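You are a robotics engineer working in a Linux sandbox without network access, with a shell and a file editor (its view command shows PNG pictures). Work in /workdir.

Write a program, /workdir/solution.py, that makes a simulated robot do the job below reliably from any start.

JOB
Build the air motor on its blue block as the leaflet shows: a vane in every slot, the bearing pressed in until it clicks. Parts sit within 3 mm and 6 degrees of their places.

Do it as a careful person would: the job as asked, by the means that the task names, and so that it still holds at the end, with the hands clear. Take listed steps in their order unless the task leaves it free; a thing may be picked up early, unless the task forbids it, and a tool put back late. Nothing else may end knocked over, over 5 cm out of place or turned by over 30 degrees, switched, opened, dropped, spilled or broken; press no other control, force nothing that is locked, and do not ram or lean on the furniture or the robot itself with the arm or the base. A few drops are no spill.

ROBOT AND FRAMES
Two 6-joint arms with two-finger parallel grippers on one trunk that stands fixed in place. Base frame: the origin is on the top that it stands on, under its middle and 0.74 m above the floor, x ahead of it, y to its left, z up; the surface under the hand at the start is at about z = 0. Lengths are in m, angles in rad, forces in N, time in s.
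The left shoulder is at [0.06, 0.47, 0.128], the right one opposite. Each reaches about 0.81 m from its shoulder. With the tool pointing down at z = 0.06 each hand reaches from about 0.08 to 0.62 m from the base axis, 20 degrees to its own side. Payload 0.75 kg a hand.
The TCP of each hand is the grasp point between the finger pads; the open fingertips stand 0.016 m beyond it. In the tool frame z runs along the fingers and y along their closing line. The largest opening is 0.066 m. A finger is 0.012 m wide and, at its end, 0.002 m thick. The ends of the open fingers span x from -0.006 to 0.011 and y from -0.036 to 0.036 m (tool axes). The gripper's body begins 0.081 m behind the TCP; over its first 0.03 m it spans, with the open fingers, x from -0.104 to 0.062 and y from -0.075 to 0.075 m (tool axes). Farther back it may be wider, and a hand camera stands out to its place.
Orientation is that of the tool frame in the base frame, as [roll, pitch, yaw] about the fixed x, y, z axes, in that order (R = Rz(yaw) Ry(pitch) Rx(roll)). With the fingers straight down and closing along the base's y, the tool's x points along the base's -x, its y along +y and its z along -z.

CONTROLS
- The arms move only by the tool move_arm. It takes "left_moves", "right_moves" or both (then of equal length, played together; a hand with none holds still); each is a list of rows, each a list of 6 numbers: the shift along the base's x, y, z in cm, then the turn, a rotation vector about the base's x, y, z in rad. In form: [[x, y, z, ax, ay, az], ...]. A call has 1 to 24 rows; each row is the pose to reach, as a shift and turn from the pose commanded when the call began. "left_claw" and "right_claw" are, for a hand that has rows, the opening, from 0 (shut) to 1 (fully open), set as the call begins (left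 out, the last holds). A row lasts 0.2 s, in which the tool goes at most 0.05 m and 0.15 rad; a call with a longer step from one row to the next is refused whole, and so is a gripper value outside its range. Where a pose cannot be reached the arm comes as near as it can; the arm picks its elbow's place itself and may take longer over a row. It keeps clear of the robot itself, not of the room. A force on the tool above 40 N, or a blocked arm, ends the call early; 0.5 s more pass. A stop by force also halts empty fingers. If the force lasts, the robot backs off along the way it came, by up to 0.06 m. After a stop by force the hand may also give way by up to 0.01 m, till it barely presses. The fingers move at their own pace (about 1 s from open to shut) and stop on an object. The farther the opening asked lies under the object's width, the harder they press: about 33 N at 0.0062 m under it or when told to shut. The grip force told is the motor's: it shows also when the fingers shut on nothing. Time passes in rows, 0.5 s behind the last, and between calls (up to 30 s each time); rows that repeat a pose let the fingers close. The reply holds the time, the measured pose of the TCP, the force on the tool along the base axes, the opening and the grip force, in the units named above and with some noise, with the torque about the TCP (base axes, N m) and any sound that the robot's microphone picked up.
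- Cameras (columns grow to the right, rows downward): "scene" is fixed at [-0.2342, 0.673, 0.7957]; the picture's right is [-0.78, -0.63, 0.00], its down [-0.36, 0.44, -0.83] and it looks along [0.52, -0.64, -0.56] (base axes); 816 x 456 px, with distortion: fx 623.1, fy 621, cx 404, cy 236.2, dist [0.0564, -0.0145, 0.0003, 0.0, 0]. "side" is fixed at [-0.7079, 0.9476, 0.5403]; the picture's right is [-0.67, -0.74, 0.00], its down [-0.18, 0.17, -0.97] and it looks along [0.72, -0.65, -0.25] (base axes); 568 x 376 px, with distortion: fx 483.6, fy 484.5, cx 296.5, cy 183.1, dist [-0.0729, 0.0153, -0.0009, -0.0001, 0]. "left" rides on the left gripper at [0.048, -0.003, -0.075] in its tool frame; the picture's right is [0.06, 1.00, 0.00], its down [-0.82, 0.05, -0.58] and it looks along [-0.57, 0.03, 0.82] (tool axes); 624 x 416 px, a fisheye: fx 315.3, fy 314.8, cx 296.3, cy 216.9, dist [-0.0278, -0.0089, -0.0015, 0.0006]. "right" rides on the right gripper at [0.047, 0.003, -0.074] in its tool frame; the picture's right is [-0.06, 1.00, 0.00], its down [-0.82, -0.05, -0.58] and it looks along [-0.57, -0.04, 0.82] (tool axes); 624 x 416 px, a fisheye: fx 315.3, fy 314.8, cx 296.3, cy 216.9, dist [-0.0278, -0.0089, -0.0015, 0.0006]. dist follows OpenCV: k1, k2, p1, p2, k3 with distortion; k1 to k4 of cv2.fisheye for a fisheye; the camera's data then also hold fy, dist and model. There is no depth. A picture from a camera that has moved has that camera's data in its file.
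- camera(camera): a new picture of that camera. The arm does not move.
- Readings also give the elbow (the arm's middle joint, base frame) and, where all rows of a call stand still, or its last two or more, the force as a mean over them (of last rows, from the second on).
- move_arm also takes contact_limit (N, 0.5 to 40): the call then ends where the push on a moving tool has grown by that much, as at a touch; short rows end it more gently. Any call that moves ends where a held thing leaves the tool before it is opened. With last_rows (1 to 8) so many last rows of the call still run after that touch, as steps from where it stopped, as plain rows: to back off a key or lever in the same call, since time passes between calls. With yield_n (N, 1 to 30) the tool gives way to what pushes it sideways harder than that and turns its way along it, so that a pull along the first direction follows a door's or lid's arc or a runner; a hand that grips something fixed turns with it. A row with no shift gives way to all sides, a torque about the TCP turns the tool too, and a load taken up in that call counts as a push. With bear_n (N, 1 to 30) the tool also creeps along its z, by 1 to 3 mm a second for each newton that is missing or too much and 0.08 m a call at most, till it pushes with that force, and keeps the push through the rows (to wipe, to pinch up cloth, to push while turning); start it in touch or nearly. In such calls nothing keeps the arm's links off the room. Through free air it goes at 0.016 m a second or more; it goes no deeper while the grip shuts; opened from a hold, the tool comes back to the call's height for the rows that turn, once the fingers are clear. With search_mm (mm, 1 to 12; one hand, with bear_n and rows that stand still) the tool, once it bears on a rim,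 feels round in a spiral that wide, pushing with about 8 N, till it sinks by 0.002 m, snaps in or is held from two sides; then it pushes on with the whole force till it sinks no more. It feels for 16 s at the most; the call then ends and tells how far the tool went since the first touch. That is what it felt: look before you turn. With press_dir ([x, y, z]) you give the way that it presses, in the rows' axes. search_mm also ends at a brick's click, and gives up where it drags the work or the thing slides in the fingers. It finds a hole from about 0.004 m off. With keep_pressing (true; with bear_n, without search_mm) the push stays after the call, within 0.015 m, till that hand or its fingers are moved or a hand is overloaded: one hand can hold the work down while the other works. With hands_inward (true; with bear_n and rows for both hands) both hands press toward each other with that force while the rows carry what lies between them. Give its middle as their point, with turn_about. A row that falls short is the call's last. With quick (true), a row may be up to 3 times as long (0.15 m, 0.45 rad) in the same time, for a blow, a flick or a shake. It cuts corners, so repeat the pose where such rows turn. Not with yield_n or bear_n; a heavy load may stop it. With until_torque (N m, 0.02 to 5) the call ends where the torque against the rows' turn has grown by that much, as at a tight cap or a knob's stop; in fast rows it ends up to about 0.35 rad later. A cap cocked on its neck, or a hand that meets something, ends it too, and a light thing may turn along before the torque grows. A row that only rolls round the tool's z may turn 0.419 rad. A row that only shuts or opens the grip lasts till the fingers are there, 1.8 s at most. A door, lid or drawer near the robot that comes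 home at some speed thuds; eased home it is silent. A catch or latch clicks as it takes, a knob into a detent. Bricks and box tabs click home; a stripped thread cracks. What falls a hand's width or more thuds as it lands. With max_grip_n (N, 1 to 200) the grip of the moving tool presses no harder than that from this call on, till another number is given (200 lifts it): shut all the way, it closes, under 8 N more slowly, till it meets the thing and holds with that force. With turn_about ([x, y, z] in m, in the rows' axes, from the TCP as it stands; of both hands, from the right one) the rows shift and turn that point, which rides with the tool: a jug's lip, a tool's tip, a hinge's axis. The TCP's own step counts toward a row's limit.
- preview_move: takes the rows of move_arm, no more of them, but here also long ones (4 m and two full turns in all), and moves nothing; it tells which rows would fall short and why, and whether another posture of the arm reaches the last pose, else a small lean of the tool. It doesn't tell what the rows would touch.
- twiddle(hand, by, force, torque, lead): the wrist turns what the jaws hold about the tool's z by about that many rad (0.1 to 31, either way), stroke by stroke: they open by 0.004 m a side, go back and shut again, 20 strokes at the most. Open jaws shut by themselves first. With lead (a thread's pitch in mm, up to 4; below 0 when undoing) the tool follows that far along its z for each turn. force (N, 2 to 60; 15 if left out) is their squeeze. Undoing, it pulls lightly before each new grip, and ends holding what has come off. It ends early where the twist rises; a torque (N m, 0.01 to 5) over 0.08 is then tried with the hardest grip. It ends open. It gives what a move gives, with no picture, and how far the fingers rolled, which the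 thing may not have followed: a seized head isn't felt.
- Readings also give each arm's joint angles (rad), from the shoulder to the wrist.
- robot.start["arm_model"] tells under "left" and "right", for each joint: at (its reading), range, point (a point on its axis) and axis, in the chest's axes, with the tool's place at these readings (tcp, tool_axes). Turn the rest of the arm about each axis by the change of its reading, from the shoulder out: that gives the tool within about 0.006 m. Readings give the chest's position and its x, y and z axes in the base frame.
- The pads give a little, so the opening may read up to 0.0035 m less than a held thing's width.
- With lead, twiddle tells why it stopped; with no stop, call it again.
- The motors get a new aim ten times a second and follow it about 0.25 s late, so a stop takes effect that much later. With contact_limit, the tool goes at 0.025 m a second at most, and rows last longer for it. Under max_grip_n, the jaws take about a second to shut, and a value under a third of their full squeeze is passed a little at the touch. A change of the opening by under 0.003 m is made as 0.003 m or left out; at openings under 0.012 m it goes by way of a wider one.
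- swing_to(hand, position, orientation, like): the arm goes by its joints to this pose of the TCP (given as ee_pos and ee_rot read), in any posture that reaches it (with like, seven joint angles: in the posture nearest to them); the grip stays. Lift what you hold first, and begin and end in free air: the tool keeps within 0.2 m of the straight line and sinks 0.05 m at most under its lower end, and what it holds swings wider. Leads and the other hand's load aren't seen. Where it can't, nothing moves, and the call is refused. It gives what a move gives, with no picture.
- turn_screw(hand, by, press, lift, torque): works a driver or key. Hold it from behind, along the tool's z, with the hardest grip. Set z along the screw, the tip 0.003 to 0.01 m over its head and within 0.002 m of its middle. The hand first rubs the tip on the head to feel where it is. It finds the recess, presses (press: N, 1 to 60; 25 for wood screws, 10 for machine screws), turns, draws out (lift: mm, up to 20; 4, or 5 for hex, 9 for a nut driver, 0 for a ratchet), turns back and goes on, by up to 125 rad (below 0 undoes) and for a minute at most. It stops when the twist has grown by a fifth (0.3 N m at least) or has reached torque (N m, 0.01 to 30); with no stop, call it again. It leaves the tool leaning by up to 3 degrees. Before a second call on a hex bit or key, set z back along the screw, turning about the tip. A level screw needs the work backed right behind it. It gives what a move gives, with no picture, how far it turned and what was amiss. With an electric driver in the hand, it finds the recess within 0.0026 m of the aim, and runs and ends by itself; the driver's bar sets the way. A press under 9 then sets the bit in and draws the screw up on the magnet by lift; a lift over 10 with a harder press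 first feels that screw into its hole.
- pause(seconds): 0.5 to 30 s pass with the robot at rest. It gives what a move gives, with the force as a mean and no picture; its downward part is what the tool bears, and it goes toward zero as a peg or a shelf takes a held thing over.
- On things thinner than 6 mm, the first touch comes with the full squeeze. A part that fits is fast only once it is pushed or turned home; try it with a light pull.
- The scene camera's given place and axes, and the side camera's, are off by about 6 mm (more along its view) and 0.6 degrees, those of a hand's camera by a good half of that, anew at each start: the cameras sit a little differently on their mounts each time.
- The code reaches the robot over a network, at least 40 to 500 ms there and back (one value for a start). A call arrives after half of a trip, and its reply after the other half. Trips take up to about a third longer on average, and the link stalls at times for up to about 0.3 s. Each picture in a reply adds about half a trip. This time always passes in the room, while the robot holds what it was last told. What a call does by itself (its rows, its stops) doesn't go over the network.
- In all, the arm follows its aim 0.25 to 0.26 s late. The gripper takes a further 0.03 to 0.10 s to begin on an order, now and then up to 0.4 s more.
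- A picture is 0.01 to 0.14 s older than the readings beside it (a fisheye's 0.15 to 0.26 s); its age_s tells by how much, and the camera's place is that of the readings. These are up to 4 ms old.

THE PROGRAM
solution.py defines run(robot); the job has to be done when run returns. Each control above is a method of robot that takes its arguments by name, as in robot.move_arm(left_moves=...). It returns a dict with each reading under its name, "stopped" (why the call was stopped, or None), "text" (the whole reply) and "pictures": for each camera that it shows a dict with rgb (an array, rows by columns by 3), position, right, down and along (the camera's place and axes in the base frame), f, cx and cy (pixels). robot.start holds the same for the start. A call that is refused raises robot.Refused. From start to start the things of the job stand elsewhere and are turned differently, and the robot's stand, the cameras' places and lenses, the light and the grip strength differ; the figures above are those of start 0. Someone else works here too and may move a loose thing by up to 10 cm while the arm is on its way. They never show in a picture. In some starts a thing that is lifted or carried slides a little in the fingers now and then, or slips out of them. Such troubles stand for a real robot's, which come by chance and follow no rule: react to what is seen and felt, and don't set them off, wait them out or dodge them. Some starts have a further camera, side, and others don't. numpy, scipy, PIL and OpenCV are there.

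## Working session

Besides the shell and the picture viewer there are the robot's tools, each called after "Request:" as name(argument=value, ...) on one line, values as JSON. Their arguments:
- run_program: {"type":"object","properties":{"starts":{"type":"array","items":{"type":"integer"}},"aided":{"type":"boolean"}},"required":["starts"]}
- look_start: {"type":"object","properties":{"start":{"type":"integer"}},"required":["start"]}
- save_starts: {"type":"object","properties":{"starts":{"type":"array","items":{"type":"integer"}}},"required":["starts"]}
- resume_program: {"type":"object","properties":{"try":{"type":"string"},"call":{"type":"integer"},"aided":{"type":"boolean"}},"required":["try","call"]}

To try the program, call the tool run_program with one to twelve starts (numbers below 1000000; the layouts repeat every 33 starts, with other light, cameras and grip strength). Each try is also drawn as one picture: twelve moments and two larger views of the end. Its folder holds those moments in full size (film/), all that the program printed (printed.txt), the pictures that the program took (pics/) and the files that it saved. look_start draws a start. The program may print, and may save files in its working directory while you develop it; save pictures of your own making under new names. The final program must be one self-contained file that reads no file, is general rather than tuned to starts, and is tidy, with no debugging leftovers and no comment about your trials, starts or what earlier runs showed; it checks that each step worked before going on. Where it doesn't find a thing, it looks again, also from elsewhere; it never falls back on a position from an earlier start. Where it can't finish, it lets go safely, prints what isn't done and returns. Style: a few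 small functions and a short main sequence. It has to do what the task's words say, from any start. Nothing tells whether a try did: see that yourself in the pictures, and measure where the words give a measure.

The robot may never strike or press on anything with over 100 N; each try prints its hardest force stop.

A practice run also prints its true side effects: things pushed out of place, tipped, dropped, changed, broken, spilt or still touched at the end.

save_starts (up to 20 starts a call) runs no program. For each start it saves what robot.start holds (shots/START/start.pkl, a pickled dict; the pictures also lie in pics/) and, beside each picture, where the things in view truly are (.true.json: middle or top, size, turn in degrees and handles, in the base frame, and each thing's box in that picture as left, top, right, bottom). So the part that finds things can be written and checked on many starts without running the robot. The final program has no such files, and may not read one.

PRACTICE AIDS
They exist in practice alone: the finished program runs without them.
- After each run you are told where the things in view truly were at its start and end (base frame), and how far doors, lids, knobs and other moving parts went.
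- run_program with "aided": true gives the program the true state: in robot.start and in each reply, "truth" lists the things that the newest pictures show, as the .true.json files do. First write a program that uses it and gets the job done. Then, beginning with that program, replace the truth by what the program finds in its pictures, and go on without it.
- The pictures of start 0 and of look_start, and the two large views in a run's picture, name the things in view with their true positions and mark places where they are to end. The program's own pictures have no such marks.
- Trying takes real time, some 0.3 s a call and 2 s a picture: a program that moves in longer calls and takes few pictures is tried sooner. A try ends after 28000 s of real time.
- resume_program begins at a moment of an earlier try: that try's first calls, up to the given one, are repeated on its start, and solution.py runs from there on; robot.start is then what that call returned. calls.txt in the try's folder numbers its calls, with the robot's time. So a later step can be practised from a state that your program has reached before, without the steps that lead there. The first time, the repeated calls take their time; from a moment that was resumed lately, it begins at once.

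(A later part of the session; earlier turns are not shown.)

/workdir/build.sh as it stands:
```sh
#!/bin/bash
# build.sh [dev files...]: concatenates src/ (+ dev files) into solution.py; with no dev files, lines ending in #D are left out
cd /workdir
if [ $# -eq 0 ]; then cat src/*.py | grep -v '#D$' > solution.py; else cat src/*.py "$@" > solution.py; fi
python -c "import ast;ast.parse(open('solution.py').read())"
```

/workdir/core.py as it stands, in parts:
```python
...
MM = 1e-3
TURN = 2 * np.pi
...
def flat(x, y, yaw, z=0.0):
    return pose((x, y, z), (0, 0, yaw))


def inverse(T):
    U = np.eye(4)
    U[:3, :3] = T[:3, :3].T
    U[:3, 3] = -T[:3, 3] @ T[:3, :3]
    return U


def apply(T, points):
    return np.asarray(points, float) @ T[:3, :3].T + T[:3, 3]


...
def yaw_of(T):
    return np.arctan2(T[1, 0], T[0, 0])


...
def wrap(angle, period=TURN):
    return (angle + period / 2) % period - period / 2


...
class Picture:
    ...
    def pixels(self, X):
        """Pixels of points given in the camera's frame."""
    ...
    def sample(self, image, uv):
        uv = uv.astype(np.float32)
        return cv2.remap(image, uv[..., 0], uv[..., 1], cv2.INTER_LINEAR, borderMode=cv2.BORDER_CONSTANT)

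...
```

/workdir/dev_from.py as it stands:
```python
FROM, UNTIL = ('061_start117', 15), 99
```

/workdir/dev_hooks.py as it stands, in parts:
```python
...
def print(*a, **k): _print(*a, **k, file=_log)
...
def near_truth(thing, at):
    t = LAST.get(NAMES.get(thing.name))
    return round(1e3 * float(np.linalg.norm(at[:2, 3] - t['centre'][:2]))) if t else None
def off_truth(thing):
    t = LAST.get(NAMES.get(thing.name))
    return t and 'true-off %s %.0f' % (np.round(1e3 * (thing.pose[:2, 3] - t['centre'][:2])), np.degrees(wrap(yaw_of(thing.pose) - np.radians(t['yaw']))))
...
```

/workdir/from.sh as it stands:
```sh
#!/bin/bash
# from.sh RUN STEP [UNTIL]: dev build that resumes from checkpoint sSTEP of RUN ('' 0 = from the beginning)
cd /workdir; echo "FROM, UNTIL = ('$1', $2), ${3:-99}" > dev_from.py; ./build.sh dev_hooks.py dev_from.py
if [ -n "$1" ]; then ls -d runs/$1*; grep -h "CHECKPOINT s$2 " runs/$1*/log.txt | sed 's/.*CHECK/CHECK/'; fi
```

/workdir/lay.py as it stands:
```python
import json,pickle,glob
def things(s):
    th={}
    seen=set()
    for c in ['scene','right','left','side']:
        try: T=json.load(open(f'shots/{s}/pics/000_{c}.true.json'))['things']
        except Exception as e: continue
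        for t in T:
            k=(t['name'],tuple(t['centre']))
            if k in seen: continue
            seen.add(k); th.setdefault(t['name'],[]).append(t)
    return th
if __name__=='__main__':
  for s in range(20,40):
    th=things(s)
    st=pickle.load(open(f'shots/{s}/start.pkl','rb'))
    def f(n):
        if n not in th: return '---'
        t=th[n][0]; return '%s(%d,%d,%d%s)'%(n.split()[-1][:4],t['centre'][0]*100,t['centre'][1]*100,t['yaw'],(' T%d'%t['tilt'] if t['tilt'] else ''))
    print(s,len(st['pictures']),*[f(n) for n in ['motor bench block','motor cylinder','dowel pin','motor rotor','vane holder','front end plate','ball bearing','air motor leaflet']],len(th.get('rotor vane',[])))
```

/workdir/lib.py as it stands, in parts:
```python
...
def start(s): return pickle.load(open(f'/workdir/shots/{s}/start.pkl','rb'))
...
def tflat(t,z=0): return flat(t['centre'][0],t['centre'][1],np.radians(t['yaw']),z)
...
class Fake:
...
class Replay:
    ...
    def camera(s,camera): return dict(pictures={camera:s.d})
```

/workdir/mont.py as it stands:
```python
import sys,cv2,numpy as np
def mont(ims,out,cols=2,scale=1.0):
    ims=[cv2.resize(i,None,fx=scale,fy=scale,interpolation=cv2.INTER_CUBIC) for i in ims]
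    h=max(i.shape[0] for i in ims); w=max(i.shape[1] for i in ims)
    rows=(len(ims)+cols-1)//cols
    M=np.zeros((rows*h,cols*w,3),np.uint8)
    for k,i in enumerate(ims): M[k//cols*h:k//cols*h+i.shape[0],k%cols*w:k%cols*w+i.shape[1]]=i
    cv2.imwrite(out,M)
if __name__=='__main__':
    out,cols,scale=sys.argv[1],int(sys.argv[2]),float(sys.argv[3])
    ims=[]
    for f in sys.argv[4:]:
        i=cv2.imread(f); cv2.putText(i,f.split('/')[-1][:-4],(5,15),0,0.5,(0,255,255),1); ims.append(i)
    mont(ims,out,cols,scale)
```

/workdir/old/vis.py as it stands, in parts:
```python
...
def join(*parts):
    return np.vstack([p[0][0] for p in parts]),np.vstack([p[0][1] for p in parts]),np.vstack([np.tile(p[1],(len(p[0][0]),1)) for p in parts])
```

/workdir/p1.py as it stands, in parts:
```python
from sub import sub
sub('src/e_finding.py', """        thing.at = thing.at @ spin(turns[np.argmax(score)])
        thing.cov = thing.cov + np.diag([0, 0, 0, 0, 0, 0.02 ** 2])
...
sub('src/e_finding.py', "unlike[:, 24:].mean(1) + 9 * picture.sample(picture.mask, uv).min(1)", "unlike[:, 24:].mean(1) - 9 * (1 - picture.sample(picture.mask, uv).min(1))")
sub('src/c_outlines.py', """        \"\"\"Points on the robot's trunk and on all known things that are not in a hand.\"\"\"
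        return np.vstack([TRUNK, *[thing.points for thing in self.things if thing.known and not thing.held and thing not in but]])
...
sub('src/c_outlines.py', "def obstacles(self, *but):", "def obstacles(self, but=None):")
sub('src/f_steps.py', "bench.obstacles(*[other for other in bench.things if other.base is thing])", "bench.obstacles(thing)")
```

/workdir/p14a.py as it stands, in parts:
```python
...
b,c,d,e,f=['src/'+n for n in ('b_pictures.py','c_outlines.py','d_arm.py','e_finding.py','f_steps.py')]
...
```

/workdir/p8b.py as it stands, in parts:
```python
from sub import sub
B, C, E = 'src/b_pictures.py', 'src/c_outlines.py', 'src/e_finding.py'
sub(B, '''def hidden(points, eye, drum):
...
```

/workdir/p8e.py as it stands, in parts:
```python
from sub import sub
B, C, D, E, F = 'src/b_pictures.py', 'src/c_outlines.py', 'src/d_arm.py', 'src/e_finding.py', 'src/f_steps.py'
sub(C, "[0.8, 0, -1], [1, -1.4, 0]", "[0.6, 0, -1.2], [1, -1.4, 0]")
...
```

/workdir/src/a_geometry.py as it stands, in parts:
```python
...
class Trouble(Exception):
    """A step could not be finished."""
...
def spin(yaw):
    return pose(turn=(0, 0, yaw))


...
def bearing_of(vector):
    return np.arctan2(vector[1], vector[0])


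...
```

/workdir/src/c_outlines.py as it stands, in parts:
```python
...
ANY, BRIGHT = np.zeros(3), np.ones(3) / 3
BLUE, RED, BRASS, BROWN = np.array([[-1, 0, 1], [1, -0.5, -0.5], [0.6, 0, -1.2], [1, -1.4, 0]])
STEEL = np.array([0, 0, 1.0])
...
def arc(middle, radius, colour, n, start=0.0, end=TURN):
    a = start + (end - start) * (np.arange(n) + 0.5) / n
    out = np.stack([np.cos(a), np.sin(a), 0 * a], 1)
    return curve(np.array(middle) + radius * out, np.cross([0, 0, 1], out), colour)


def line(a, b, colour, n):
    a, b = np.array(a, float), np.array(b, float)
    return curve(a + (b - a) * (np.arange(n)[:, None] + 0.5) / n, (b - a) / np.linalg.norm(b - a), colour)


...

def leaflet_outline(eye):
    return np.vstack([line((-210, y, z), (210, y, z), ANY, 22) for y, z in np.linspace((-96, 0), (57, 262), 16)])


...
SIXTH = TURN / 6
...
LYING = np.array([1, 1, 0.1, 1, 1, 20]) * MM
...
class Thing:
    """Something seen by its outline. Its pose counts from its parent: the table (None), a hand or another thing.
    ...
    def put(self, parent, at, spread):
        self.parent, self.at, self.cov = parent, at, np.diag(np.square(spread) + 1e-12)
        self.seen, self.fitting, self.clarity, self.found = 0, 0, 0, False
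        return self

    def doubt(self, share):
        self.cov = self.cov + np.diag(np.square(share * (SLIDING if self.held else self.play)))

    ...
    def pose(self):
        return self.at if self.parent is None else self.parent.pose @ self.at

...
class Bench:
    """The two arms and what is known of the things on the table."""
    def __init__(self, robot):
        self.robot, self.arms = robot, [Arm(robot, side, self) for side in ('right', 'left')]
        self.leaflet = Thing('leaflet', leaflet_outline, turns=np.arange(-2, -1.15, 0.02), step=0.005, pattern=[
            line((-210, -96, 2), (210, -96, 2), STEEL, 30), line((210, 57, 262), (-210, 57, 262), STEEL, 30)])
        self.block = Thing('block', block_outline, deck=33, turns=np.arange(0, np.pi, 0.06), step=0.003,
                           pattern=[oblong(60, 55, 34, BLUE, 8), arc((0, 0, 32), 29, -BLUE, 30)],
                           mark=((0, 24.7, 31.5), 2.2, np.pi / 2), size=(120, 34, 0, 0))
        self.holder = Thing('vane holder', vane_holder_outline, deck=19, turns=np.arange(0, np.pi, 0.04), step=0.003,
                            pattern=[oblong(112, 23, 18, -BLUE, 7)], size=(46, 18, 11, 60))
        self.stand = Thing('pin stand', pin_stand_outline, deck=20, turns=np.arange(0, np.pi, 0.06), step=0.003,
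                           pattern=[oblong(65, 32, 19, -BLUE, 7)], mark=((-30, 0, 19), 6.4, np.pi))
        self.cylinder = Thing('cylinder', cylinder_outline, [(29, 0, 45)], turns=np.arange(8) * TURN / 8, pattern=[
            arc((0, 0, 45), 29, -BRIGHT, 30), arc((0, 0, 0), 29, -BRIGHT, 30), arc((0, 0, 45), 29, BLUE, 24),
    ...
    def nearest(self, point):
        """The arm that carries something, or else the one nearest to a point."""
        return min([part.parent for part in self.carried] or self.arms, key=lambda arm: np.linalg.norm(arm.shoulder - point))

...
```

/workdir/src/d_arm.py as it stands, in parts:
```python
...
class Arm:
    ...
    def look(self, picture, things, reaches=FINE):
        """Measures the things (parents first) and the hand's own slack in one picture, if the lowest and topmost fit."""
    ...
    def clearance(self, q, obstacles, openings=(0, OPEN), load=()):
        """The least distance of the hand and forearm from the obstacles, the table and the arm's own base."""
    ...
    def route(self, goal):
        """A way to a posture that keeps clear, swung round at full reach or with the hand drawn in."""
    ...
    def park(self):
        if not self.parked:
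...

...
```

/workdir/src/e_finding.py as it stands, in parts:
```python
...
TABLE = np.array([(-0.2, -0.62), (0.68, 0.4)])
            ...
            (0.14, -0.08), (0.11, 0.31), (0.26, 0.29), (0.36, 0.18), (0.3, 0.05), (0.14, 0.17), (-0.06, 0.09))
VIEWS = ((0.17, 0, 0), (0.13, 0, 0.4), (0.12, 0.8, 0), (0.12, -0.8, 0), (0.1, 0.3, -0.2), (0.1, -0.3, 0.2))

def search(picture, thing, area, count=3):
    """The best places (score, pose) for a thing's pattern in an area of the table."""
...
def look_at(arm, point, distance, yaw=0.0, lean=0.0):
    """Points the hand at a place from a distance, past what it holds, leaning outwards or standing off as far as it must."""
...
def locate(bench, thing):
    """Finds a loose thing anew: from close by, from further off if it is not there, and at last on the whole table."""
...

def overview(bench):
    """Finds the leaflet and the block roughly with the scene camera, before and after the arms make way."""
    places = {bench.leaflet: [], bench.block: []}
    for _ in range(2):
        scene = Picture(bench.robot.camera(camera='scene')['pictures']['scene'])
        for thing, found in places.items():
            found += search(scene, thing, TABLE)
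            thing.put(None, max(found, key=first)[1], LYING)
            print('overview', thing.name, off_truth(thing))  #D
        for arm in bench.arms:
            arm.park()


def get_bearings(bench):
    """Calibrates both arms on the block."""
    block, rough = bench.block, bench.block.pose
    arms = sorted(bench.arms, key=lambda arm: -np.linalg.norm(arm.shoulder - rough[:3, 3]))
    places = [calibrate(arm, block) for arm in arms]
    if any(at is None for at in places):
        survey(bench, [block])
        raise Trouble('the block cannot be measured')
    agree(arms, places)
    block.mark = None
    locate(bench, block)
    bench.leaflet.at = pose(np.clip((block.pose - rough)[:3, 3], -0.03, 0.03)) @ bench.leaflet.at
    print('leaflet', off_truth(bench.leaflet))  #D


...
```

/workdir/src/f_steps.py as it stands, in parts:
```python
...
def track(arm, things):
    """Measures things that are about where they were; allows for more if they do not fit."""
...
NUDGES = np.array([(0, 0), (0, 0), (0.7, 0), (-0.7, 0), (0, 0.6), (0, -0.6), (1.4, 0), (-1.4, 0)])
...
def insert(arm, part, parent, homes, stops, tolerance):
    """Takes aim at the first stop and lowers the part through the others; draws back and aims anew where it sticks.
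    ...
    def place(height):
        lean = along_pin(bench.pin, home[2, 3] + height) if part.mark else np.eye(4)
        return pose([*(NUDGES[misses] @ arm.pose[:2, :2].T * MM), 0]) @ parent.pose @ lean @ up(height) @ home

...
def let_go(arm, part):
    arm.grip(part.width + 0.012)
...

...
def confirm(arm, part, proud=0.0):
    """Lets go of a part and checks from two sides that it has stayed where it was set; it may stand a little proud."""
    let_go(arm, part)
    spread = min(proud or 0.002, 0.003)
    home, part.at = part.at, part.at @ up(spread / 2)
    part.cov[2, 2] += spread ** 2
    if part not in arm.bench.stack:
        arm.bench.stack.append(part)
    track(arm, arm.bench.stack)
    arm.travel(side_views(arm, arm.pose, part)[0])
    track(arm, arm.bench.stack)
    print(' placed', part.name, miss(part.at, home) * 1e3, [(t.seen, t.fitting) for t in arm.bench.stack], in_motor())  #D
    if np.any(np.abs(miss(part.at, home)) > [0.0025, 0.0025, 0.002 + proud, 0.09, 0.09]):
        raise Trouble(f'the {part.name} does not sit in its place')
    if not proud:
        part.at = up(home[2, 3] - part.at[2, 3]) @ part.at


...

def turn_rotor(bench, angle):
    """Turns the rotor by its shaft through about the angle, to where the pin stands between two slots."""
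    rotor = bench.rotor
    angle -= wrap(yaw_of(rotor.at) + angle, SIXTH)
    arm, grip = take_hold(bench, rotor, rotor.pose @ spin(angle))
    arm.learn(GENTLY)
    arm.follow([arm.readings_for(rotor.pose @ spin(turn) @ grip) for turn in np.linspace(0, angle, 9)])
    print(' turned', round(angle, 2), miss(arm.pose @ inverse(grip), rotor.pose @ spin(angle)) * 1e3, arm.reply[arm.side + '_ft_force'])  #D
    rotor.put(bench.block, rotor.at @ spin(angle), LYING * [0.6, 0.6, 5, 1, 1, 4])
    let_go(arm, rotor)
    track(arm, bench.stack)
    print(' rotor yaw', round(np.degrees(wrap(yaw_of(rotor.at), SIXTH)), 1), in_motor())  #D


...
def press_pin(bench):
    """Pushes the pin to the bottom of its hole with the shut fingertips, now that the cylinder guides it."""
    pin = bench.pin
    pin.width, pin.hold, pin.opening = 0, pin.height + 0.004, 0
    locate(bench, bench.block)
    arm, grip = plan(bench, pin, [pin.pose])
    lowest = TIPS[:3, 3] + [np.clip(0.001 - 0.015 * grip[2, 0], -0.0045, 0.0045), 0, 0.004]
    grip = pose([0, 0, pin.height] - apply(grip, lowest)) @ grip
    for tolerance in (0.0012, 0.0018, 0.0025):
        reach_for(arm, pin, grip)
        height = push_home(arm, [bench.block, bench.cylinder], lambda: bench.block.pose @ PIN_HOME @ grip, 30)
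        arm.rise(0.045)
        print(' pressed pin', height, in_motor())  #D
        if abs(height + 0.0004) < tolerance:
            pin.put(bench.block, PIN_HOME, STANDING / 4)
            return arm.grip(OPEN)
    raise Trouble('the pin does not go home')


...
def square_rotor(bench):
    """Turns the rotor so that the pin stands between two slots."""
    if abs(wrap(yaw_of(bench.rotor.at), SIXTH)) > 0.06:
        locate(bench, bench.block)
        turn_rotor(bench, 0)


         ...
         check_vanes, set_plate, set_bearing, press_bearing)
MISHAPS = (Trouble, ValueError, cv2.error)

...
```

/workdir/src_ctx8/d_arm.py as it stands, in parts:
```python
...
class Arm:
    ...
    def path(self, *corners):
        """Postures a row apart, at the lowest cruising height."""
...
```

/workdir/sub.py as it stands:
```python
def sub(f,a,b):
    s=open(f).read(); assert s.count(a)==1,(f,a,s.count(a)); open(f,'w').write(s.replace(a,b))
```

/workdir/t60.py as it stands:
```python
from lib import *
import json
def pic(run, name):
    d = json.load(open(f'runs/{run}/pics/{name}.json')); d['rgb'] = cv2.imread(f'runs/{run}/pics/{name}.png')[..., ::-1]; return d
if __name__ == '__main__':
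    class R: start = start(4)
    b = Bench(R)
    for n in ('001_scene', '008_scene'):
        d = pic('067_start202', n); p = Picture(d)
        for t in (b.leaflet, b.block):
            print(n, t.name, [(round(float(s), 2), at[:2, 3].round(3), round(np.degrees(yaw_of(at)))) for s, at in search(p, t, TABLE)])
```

View /workdir/v/a.png

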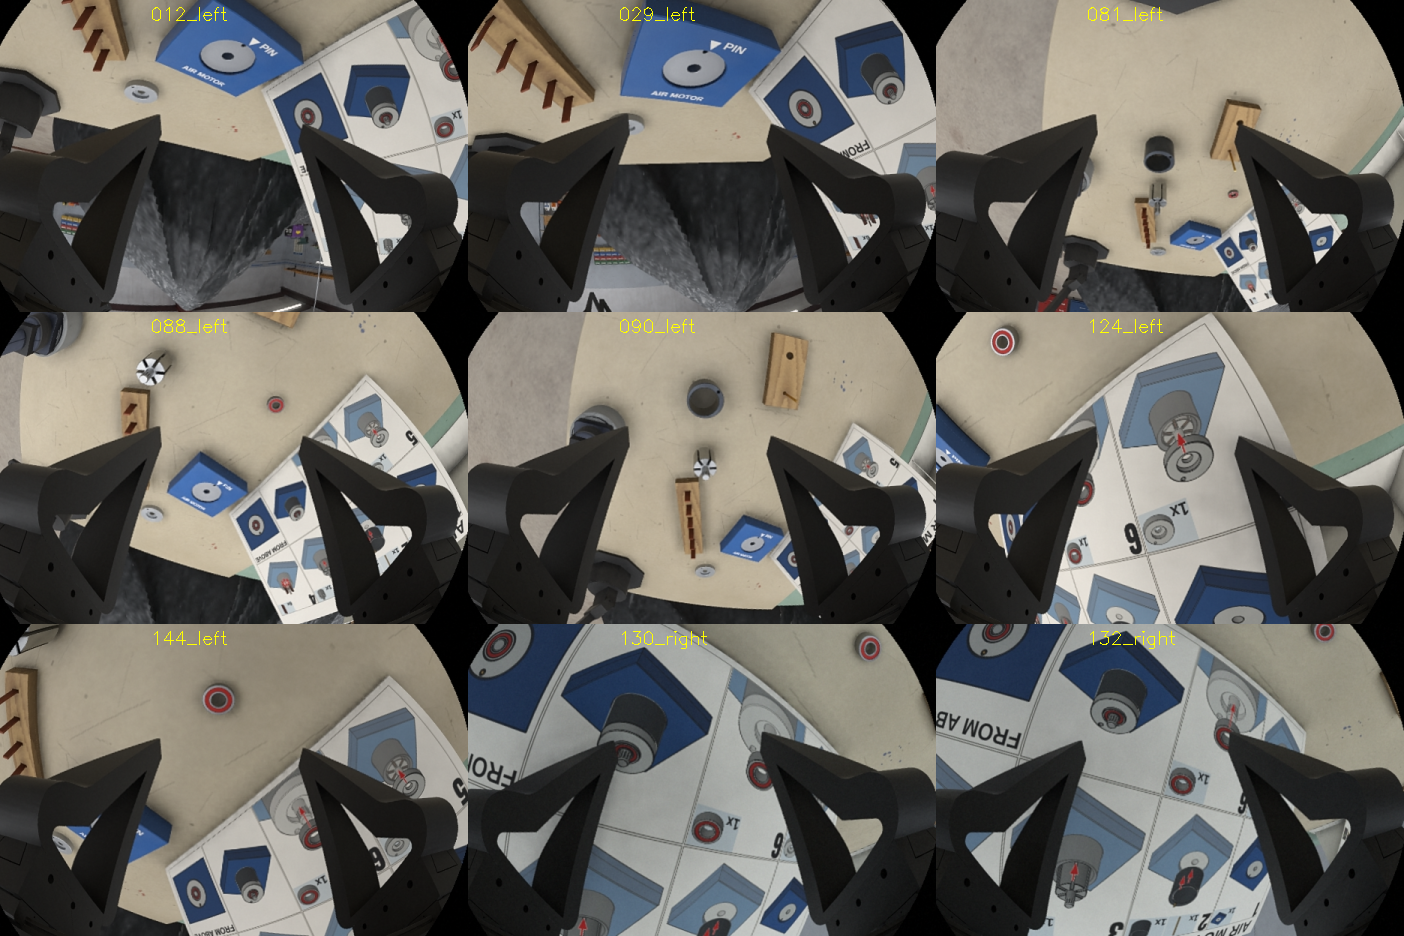

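Request:
save_starts(starts=[40,41,42,43,44,45,46,47,48,49,50,51,52,53,54,55,56,57,58,59])

```text
shots/40: start.pkl, pics/000_scene.true.json, pics/000_right.true.json, pics/000_left.true.json, pics/000_side.true.json
shots/41: start.pkl, pics/000_scene.true.json, pics/000_right.true.json, pics/000_left.true.json, pics/000_side.true.json
shots/42: start.pkl, pics/000_scene.true.json, pics/000_right.true.json, pics/000_left.true.json, pics/000_side.true.json
shots/43: start.pkl, pics/000_scene.true.json, pics/000_right.true.json, pics/000_left.true.json, pics/000_side.true.json
shots/44: start.pkl, pics/000_scene.true.json, pics/000_right.true.json, pics/000_left.true.json, pics/000_side.true.json
shots/45: start.pkl, pics/000_scene.true.json, pics/000_right.true.json, pics/000_left.true.json, pics/000_side.true.json
shots/46: start.pkl, pics/000_scene.true.json, pics/000_right.true.json, pics/000_left.true.json, pics/000_side.true.json
shots/47: start.pkl, pics/000_scene.true.json, pics/000_right.true.json, pics/000_left.true.json, pics/000_side.true.json
shots/48: start.pkl, pics/000_scene.true.json, pics/000_right.true.json, pics/000_left.true.json, pics/000_side.true.json
shots/49: start.pkl, pics/000_scene.true.json, pics/000_right.true.json, pics/000_left.true.json, pics/000_side.true.json
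shots/50: start.pkl, pics/000_scene.true.json, pics/000_right.true.json, pics/000_left.true.json, pics/000_side.true.json
shots/51: start.pkl, pics/000_scene.true.json, pics/000_right.true.json, pics/000_left.true.json, pics/000_side.true.json
shots/52: start.pkl, pics/000_scene.true.json, pics/000_right.true.json, pics/000_left.true.json, pics/000_side.true.json
shots/53: start.pkl, pics/000_scene.true.json, pics/000_right.true.json, pics/000_left.true.json, pics/000_side.true.json
shots/54: start.pkl, pics/000_scene.true.json, pics/000_right.true.json, pics/000_left.true.json, pics/000_side.true.json
shots/55: start.pkl, pics/000_scene.true.json, pics/000_right.true.json, pics/000_left.true.json, pics/000_side.true.json
shots/56: start.pkl, pics/000_scene.true.json, pics/000_right.true.json, pics/000_left.true.json, pics/000_side.true.json
shots/57: start.pkl, pics/000_scene.true.json, pics/000_right.true.json, pics/000_left.true.json, pics/000_side.true.json
shots/58: start.pkl, pics/000_scene.true.json, pics/000_right.true.json, pics/000_left.true.json, pics/000_side.true.json
shots/59: start.pkl, pics/000_scene.true.json, pics/000_right.true.json, pics/000_left.true.json, pics/000_side.true.json
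```

Request:
save_starts(starts=[60,61,62,63,64,65,66,67,68,69,70,71,72,73,74,75,76,199,200,202])

```text
shots/60: start.pkl, pics/000_scene.true.json, pics/000_right.true.json, pics/000_left.true.json, pics/000_side.true.json
shots/61: start.pkl, pics/000_scene.true.json, pics/000_right.true.json, pics/000_left.true.json, pics/000_side.true.json
shots/62: start.pkl, pics/000_scene.true.json, pics/000_right.true.json, pics/000_left.true.json, pics/000_side.true.json
shots/63: start.pkl, pics/000_scene.true.json, pics/000_right.true.json, pics/000_left.true.json, pics/000_side.true.json
shots/64: start.pkl, pics/000_scene.true.json, pics/000_right.true.json, pics/000_left.true.json, pics/000_side.true.json
shots/65: start.pkl, pics/000_scene.true.json, pics/000_right.true.json, pics/000_left.true.json, pics/000_side.true.json
shots/66: start.pkl, pics/000_scene.true.json, pics/000_right.true.json, pics/000_left.true.json, pics/000_side.true.json
shots/67: start.pkl, pics/000_scene.true.json, pics/000_right.true.json, pics/000_left.true.json, pics/000_side.true.json
shots/68: start.pkl, pics/000_scene.true.json, pics/000_right.true.json, pics/000_left.true.json, pics/000_side.true.json
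shots/69: start.pkl, pics/000_scene.true.json, pics/000_right.true.json, pics/000_left.true.json, pics/000_side.true.json
shots/70: start.pkl, pics/000_scene.true.json, pics/000_right.true.json, pics/000_left.true.json, pics/000_side.true.json
shots/71: start.pkl, pics/000_scene.true.json, pics/000_right.true.json, pics/000_left.true.json, pics/000_side.true.json
shots/72: start.pkl, pics/000_scene.true.json, pics/000_right.true.json, pics/000_left.true.json, pics/000_side.true.json
shots/73: start.pkl, pics/000_scene.true.json, pics/000_right.true.json, pics/000_left.true.json, pics/000_side.true.json
shots/74: start.pkl, pics/000_scene.true.json, pics/000_right.true.json, pics/000_left.true.json, pics/000_side.true.json
shots/75: start.pkl, pics/000_scene.true.json, pics/000_right.true.json, pics/000_left.true.json, pics/000_side.true.json
shots/76: start.pkl, pics/000_scene.true.json, pics/000_right.true.json, pics/000_left.true.json, pics/000_side.true.json
shots/199: start.pkl, pics/000_scene.true.json, pics/000_right.true.json, pics/000_left.true.json, pics/000_side.true.json
shots/200: start.pkl, pics/000_scene.true.json, pics/000_right.true.json, pics/000_left.true.json, pics/000_side.true.json
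shots/202: start.pkl, pics/000_scene.true.json, pics/000_right.true.json, pics/000_left.true.json, pics/000_side.true.json
```

```bash
cd /workdir && cat > t61.py <<'E'
from lib import *
import os
N = sorted(int(n) for n in os.listdir('shots'))
def tl(n, name='air motor leaflet'):
    for m in [n] + [m for m in N if m % 33 == n % 33]:
        th = true_things(m)
        if name in th: return tflat(th[name][0]), m == n
if __name__ == '__main__':
    b = Bench(Fake(0)); ims = []; out = []
    for n in N:
        s = start(n); p = Picture(s['pictures']['scene']); T = tl(n)
        sc, at = search(p, b.leaflet, TABLE, 1)[0]
        sb, ab = search(p, b.block, TABLE, 1)[0]; B = tl(n, 'motor bench block')[0]
        e = T and np.linalg.norm((at - T[0])[:2, 3]); eb = np.linalg.norm((ab - B)[:2, 3])
        out.append((n, p.eye[:3, 3], 'side' in s['pictures'], T and T[0][:2,3], T and yaw_of(T[0])))
        if e is None or e > 0.04 or eb > 0.04: print(n, p.eye[:3, 3], round(float(sc), 2), e and round(e * 1e3), 'block', round(float(sb), 2), round(eb * 1e3))
    E = np.array([o[1] for o in out]); print(len(N), E.min(0), E.max(0), (E[:, 1] < 0).sum(), sum(o[2] for o in out))
    L = np.array([[*o[3], o[4]] for o in out if o[3] is not None]); print(L.min(0), L.max(0), np.sort(L[:,0])[:8])
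E
time python t61.py
```

```text
7 [-0.16  0.6   0.85] 0.67 None block 0.72 12
8 [-0.13  0.6   0.83] 0.76 None block 0.78 3
11 [-0.4   0.49  0.77] 0.63 61 block 0.69 33
19 [-0.29 -0.56  0.64] 0.53 519 block 0.71 11
21 [-0.19  0.54  0.92] 0.76 None block 0.76 14
25 [-0.27  0.4   0.71] 0.49 692 block 0.77 15
27 [-0.2   0.41  0.8 ] 0.44 957 block 0.76 19
32 [0.04 0.58 0.91] 0.83 None block 0.77 16
34 [-0.2   0.62  0.78] 0.64 50 block 0.77 32
40 [-0.34  0.51  0.8 ] 0.86 None block 0.74 9
41 [-0.13  0.55  0.86] 0.87 None block 0.78 9
44 [-0.3   0.35  0.66] 0.49 346 block 0.72 17
49 [-0.32 -0.54  0.6 ] 0.61 592 block 0.75 3
54 [-0.38  0.64  0.66] 0.87 None block 0.67 9
58 [-0.29  0.44  0.66] 0.51 339 block 0.72 17
65 [-0.22 -0.39  0.91] 0.78 None block 0.78 13
69 [-0.37 -0.76  1.05] 0.63 118 block 0.79 21
73 [-0.34  0.65  0.66] 0.64 None block 0.64 29
74 [-0.17  0.54  0.86] 0.81 None block 0.79 5
200 [ 0.73 -0.13  0.82] 0.46 570 block 0.87 6
202 [-0.4  -0.71  0.62] 0.72 658 block 0.73 3
80 [-0.56 -0.92  0.59] [1.   1.15 1.47] 20 80
[ 0.36 -0.31 -1.73] [ 0.62  0.09 -1.47] [0.36 0.36 0.36 0.36 0.46 0.46 0.49 0.49]
real	0m36.879s
user	0m35.159s
sys	0m1.237s
```

```bash
cd /workdir && cat > t62.py <<'E'
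from t61 import *
u, k = np.meshgrid(np.linspace(-230, 230, 330), np.linspace(1.06, -0.06, 240))
P = np.stack([u, -96 + 153 * k, 262 * k], -1) * MM
ims = []
for n in (0, 1, 2, 3, 5, 6, 9, 10, 12, 13, 45, 46, 47, 48, 202):
    p = Picture(start(n)['pictures']['scene']); T = tl(n)[0]
    im = p.sample(p.rgb, p.pixels(apply(inverse(p.eye) @ T, P)))[..., ::-1].astype(np.uint8).copy()
    ims.append(cv2.putText(im, str(n), (200, 30), 0, .6, (0, 0, 255), 2))
ims.append(cv2.resize(np.asarray(start(200)['pictures']['scene']['rgb'])[..., ::-1], (330, 240)))
cv2.imwrite('v/a.png', np.vstack([np.hstack(ims[i:i + 4]) for i in range(0, 16, 4)]))
E
python t62.py
```

```text
(no output)
```

View /workdir/v/a.png

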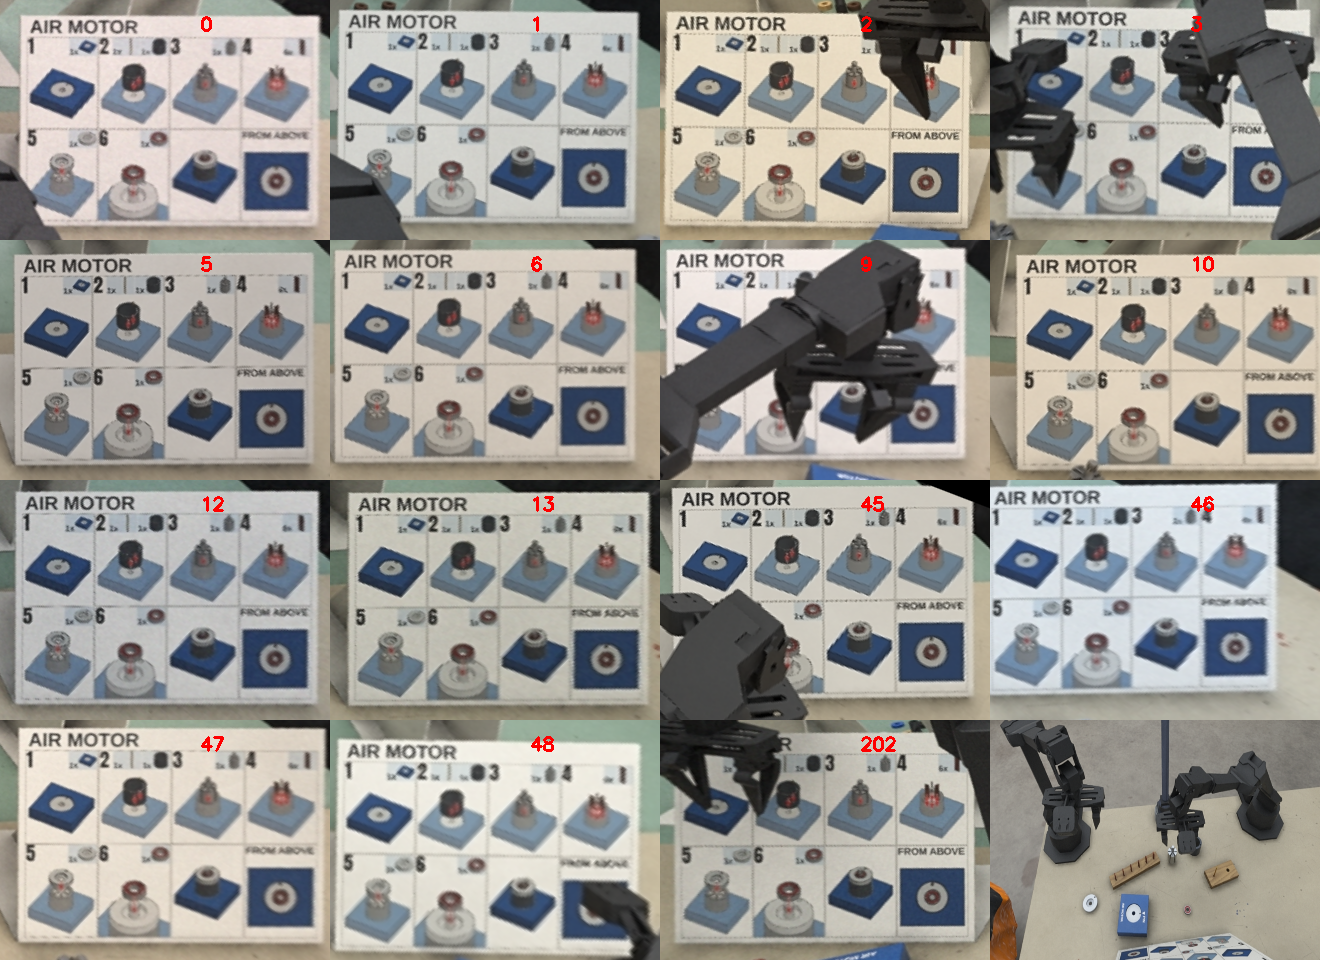

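```bash
cd /workdir && python - <<'E'
import cv2,glob,numpy as np
p=sorted(glob.glob('runs/067_start199/pics/*.png')); print(len(p))
calls=[l.split() for l in open('runs/067_start199/calls.txt')]
print(''.join('C' if c[-1]=='camera' else str(min(9,round(float(c[1])-float(b[1])))) for b,c in zip(calls[-200:],calls[-199:])))
n=p[-12:]
a=[cv2.putText(cv2.resize(cv2.imread(x)[20:240,170:430],None,fx=1.35,fy=1.35,interpolation=cv2.INTER_CUBIC),x.split('/')[-1][:-4],(10,20),0,.6,(0,255,255),1) for x in n]
cv2.imwrite('/workdir/v/a.png',np.vstack([np.hstack(a[i:i+4]) for i in (0,4,8)]))
E
```

```text
224
62C35C2C3C21C22222C615C125C3C11C12C62C5C3C3C2C14C5C3C3C3C1C724C5C5C3C2C24C5C3C2C14C5C3C2C14C5C3C3C8C2C724C6C5C3C7C3C2C14C5C3C3C3C2C14C5C3C4C3C4C2C14C5C8C3C3C3C23C6C3C3C2C14C5C3C2C14C5C7C2C23C5C3C3C2C
```

View /workdir/v/a.png

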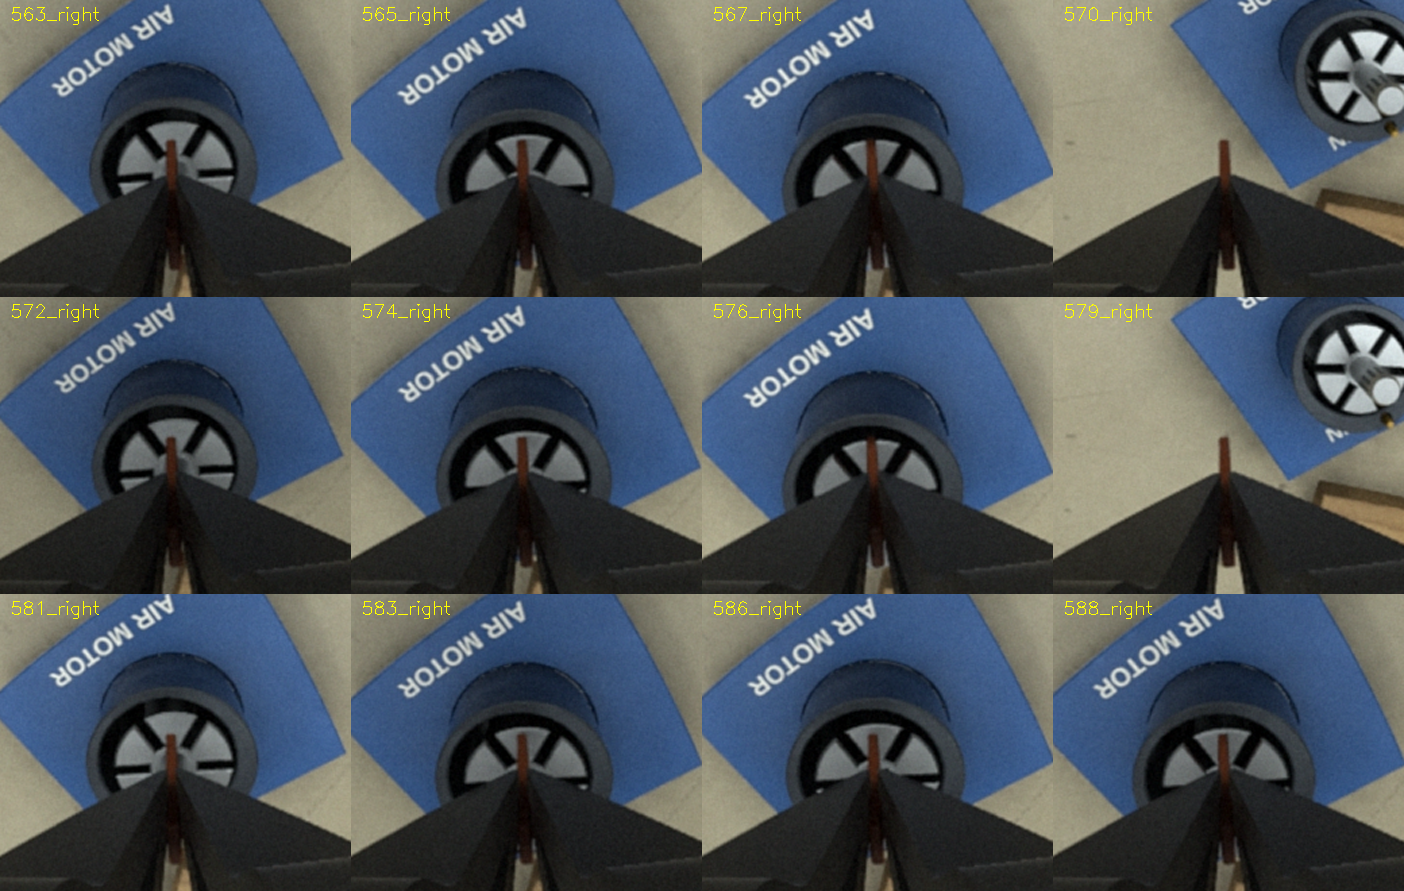

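```bash
cd /workdir && cat > p14b.py <<'E'
import sys; sys.path.insert(0,'.')
from sub import sub
b,c,d,e,f=['src/'+n for n in ('b_pictures.py','c_outlines.py','d_arm.py','e_finding.py','f_steps.py')]
sub(c,"""        self.leaflet = Thing('leaflet', leaflet_outline, turns=np.arange(-2, -1.15, 0.02), step=0.005, pattern=[
            line((-210, -96, 2), (210, -96, 2), STEEL, 30), line((210, 57, 262), (-210, 57, 262), STEEL, 30)])
""","""        self.leaflet = Thing('leaflet', leaflet_outline, turns=np.arange(-2.1, -1, 0.04))
""")
sub(c,"""def leaflet_outline(eye):
    return np.vstack([line((-210, y, z), (210, y, z), ANY, 22) for y, z in np.linspace((-96, 0), (57, 262), 16)])
""","""def leaflet_rows(half, shares, n):
    \"\"\"Level lines across the leaflet at some shares of its height.\"\"\"
    return np.vstack([line((-half, 153 * k - 96, 262 * k), (half, 153 * k - 96, 262 * k), ANY, n) for k in shares])


def leaflet_outline(eye):
    return leaflet_rows(210, np.linspace(0, 1, 16), 22)
""")
sub(e,'''def overview(bench):
    """Finds the leaflet and the block roughly with the scene camera, before and after the arms make way."""
    places = {bench.leaflet: [], bench.block: []}
    for _ in range(2):
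        scene = Picture(bench.robot.camera(camera='scene')['pictures']['scene'])
        for thing, found in places.items():
            found += search(scene, thing, TABLE)
            thing.put(None, max(found, key=first)[1], LYING)
            print('overview', thing.name, off_truth(thing))  #D
        for arm in bench.arms:
            arm.park()
''','''def search_leaflet(picture, turn):
    """The best place (likeness, pose) for the leaflet's blue drawings on white paper, if it is turned that way."""
    blue = cv2.GaussianBlur(np.log(picture.rgb + 12) @ np.float32(BLUE), (0, 0), 7)
    spots = np.array(list(product(*[np.arange(low, high, 0.01) for low, high in TABLE.T], [0])))
    points = spots[:, None] + apply(spin(turn), leaflet_rows(225, (0.04, 0.21, 0.42, 0.61, 0.9), 9)[:, :3])
    seen = picture.sample(blue, picture.pixels(apply(inverse(picture.eye), points)))
    likeness = seen @ (DRAWINGS - DRAWINGS.mean()).ravel() / (DRAWINGS.size * DRAWINGS.std() * (seen.std(1) + 0.01))
    return likeness.max(), pose(spots[np.argmax(likeness)]) @ spin(turn)


def find_leaflet(bench):
    """Finds the leaflet from high above, so that the arms keep clear of it."""
    for y, arm in product((-0.1, -0.3, 0.1), bench.arms):
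        if look_at(arm, np.array([0.55, y, 0.12]), 0.4, 0, 0.7):
            likeness, at = max(map(partial(search_leaflet, arm.picture()), bench.leaflet.turns), key=first)
            print('leaflet', arm.side, round(likeness, 2), near_truth(bench.leaflet, at), arm.pose[:3, 3])  #D
            if likeness > 0.7:
                return bench.leaflet.put(None, at, LYING)
    raise Trouble('the leaflet cannot be found')


def overview(bench):
    """Finds the block roughly with the scene camera, before and after the arms make way."""
    places = []
    for _ in range(2):
        places += search(Picture(bench.robot.camera(camera='scene')['pictures']['scene']), bench.block, TABLE)
        bench.block.put(None, max(places, key=first)[1], LYING)
        print('overview', off_truth(bench.block))  #D
        for arm in bench.arms:
            arm.park()
    find_leaflet(bench)
''')
sub(e,"""    bench.leaflet.at = pose(np.clip((block.pose - rough)[:3, 3], -0.03, 0.03)) @ bench.leaflet.at
""","""    find_leaflet(bench)
""")
sub(e,"""    block, rough = bench.block, bench.block.pose
    arms = sorted(bench.arms, key=lambda arm: -np.linalg.norm(arm.shoulder - rough[:3, 3]))
""","""    block = bench.block
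    arms = sorted(bench.arms, key=lambda arm: -np.linalg.norm(arm.shoulder - block.pose[:3, 3]))
""")
sub(e,'''"""Calibrates both arms on the block."""''','''"""Calibrates both arms on the block, and then measures the block and the leaflet anew."""''')
sub(e,"""VIEWS = (""","""DRAWINGS = np.array([[0] * 9, [0, 1, 0, 0, 0, 2, 0, 2, 1], [0] * 9, [0, 2, 0, 1, 0, 1, 0, 1, 0], [0] * 9])
VIEWS = (""")
sub(f,"""NUDGES[misses] @""","""NUDGES[misses % len(NUDGES)] @""")
sub(f,"""MISHAPS = (Trouble, ValueError, cv2.error)""","""MISHAPS = (Trouble, ValueError, LookupError, cv2.error)""")
sub(f,"""0.002 + proud, 0.09, 0.09]):""","""0.002 + proud, 0.09, 0.09 if part.mark else TURN]):""")
sub(f,'''def turn_rotor(bench, angle):''','''def find_slots(arm):
    """Measures how the rotor is turned by the six dark slots in its face."""
    rotor, picture, ring = arm.bench.rotor, track(arm, arm.bench.stack), arc((0, 0, 56), 15, ANY, 120)[:, :3]
    light = picture.sample(picture.rgb, picture.pixels(apply(inverse(picture.eye) @ rotor.pose, [ring])))[0] @ STEEL
    print(' slots', np.degrees(np.angle(-light @ np.exp(6j * bearing_of(ring.T))) / 6).round(1), (abs(light @ np.exp(6j * bearing_of(ring.T))) / light.sum()).round(2))  #D
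    rotor.at = rotor.at @ spin(np.angle(-light @ np.exp(6j * bearing_of(ring.T))) / 6)
    rotor.doubt(0.5)
    arm.look(picture, arm.bench.stack)


def turn_rotor(bench, angle):''')
sub(f,"""    let_go(arm, rotor)
    track(arm, bench.stack)
""","""    let_go(arm, rotor)
    find_slots(arm)
""")
sub(f,"""    if abs(wrap(yaw_of(bench.rotor.at), SIXTH)) > 0.06:
        locate(bench, bench.block)
        turn_rotor(bench, 0)
""","""    locate(bench, bench.block)
    find_slots(bench.nearest(bench.block.pose[:3, 3]))
    if abs(wrap(yaw_of(bench.rotor.at), SIXTH)) > 0.06:
        turn_rotor(bench, 0)
""")
E
python p14b.py; cat > t63.py <<'E'
from t61 import *
from t60 import pic
import time
b = Bench(Fake(0))
for n, T in ((200, flat(.577, -.027, np.radians(-89))), (202, flat(.358, -.049, np.radians(-89))), (203, flat(.521, -.124, np.radians(-92)))):
    out = []
    for f in sorted(glob.glob(f'runs/067_start{n}/pics/*.png'))[:34]:
        name = f.split('/')[-1][:-4]; p = Picture(pic(f'067_start{n}', name)); t0 = time.time()
        s, at = max(map(partial(search_leaflet, p), b.leaflet.turns), key=first)
        out.append('%s %.2f %d' % (name[:5], s, 1e3 * np.linalg.norm((at - T)[:2, 3])))
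    print(n, round(time.time() - t0, 1), '; '.join(out))
E
OMP_NUM_THREADS=1 python t63.py
```

```text
200 1.2 000_l 0.63 18; 000_r 0.45 39; 000_s 0.55 17; 000_s 0.58 21; 001_s 0.55 17; 008_s 0.55 4; 012_l 0.56 53; 015_l 0.55 55; 018_l 0.56 35; 022_l 0.59 40; 026_l 0.49 237; 029_l 0.59 53; 036_r 0.82 18; 039_r 0.63 70; 042_r 0.52 40; 046_r 0.58 33; 049_r 0.56 54; 051_r 0.67 70; 054_r 0.58 63; 057_r 0.41 179; 059_r 0.41 29; 062_r 0.61 29; 064_r 0.63 27; 067_r 0.43 219; 069_r 0.47 84; 072_r 0.65 18; 074_r 0.46 13; 081_l 0.58 27; 083_l 0.67 37; 086_l 0.67 31; 088_l 0.69 18; 090_l 0.47 90; 093_l 0.40 432; 099_r 0.52 239
202 1.2 000_l 0.64 252; 000_r 0.35 52; 000_s 0.71 8; 000_s 0.61 2; 001_s 0.71 8; 008_s 0.68 13; 013_l 0.67 29; 015_l 0.64 29; 018_l 0.59 83; 022_l 0.57 63; 026_l 0.59 48; 029_l 0.64 33; 036_r 0.58 76; 039_r 0.67 50; 042_r 0.56 64; 046_r 0.62 67; 049_r 0.59 85; 052_r 0.56 62; 054_r 0.52 78; 058_r 0.46 21; 060_r 0.28 360; 063_r 0.31 239; 065_r 0.44 16; 068_r 0.61 53; 070_r 0.49 62; 073_r 0.75 36; 075_r 0.73 58; 081_l 0.58 29; 084_l 0.64 243; 086_l 0.58 234; 088_l 0.81 12; 091_l 0.79 29; 093_l 0.53 87; 099_r 0.52 81
203 1.2 000_l 0.27 516; 000_r 0.44 321; 000_s 0.73 19; 000_s 0.29 524; 001_s 0.73 19; 005_s 0.73 19; 009_l 0.58 26; 012_l 0.70 39; 015_l 0.57 21; 019_l 0.42 19; 022_l 0.52 6; 025_l 0.51 34; 032_r 0.61 26; 035_r 0.61 19; 038_r 0.43 151; 042_r 0.48 83; 045_r 0.44 262; 048_r 0.64 17; 050_r 0.46 261; 055_r 0.53 16; 058_r 0.52 18; 060_r 0.56 119; 063_r 0.77 4; 065_r 0.49 300; 068_r 0.56 19; 070_r 0.75 11; 073_r 0.65 21; 079_l 0.46 83; 082_l 0.67 31; 084_l 0.62 34; 087_l 0.69 39; 089_l 0.63 52; 092_l 0.53 453; 096_r 0.60 104
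```

```bash
cd /workdir && cat > t64.py <<'E'
from t61 import *
out = []
for n in N:
    T = tl(n)
    if not T: continue
    b = Bench(Fake(n)); L = apply(T[0], leaflet_outline(0)[:, :3])
    for arm in b.arms:
        goal = np.array([0.45 * np.sign(arm.shoulder[1]), -0.5, 1.7, 0, 1.9, 0])
        r = [arm.clearance(q, L) for q in [arm.aim, *arm.route(goal), goal]]
        out.append((round(min(r) * 1e3), round(r[0] * 1e3), n, arm.side, arm.pose[:3, 3].round(2).tolist()))
print(sorted(out)[:6]); print(sorted((round(tl(n)[0][1, 3], 2), n) for n in range(33) if tl(n))[-3:])
E
python t64.py; ./from.sh '' 0 1
```

```text
[(9, 34, 202, 'left', [0.29, -0.0, 0.22]), (50, 50, 0, 'left', [0.4, 0.47, 0.2]), (50, 50, 0, 'right', [0.29, -0.31, 0.31]), (50, 50, 1, 'left', [0.4, 0.47, 0.24]), (50, 50, 1, 'right', [0.31, -0.36, 0.25]), (50, 50, 2, 'left', [0.4, 0.47, 0.2])]
[(np.float64(0.03), 27), (np.float64(0.05), 30), (np.float64(0.09), 29)]
```

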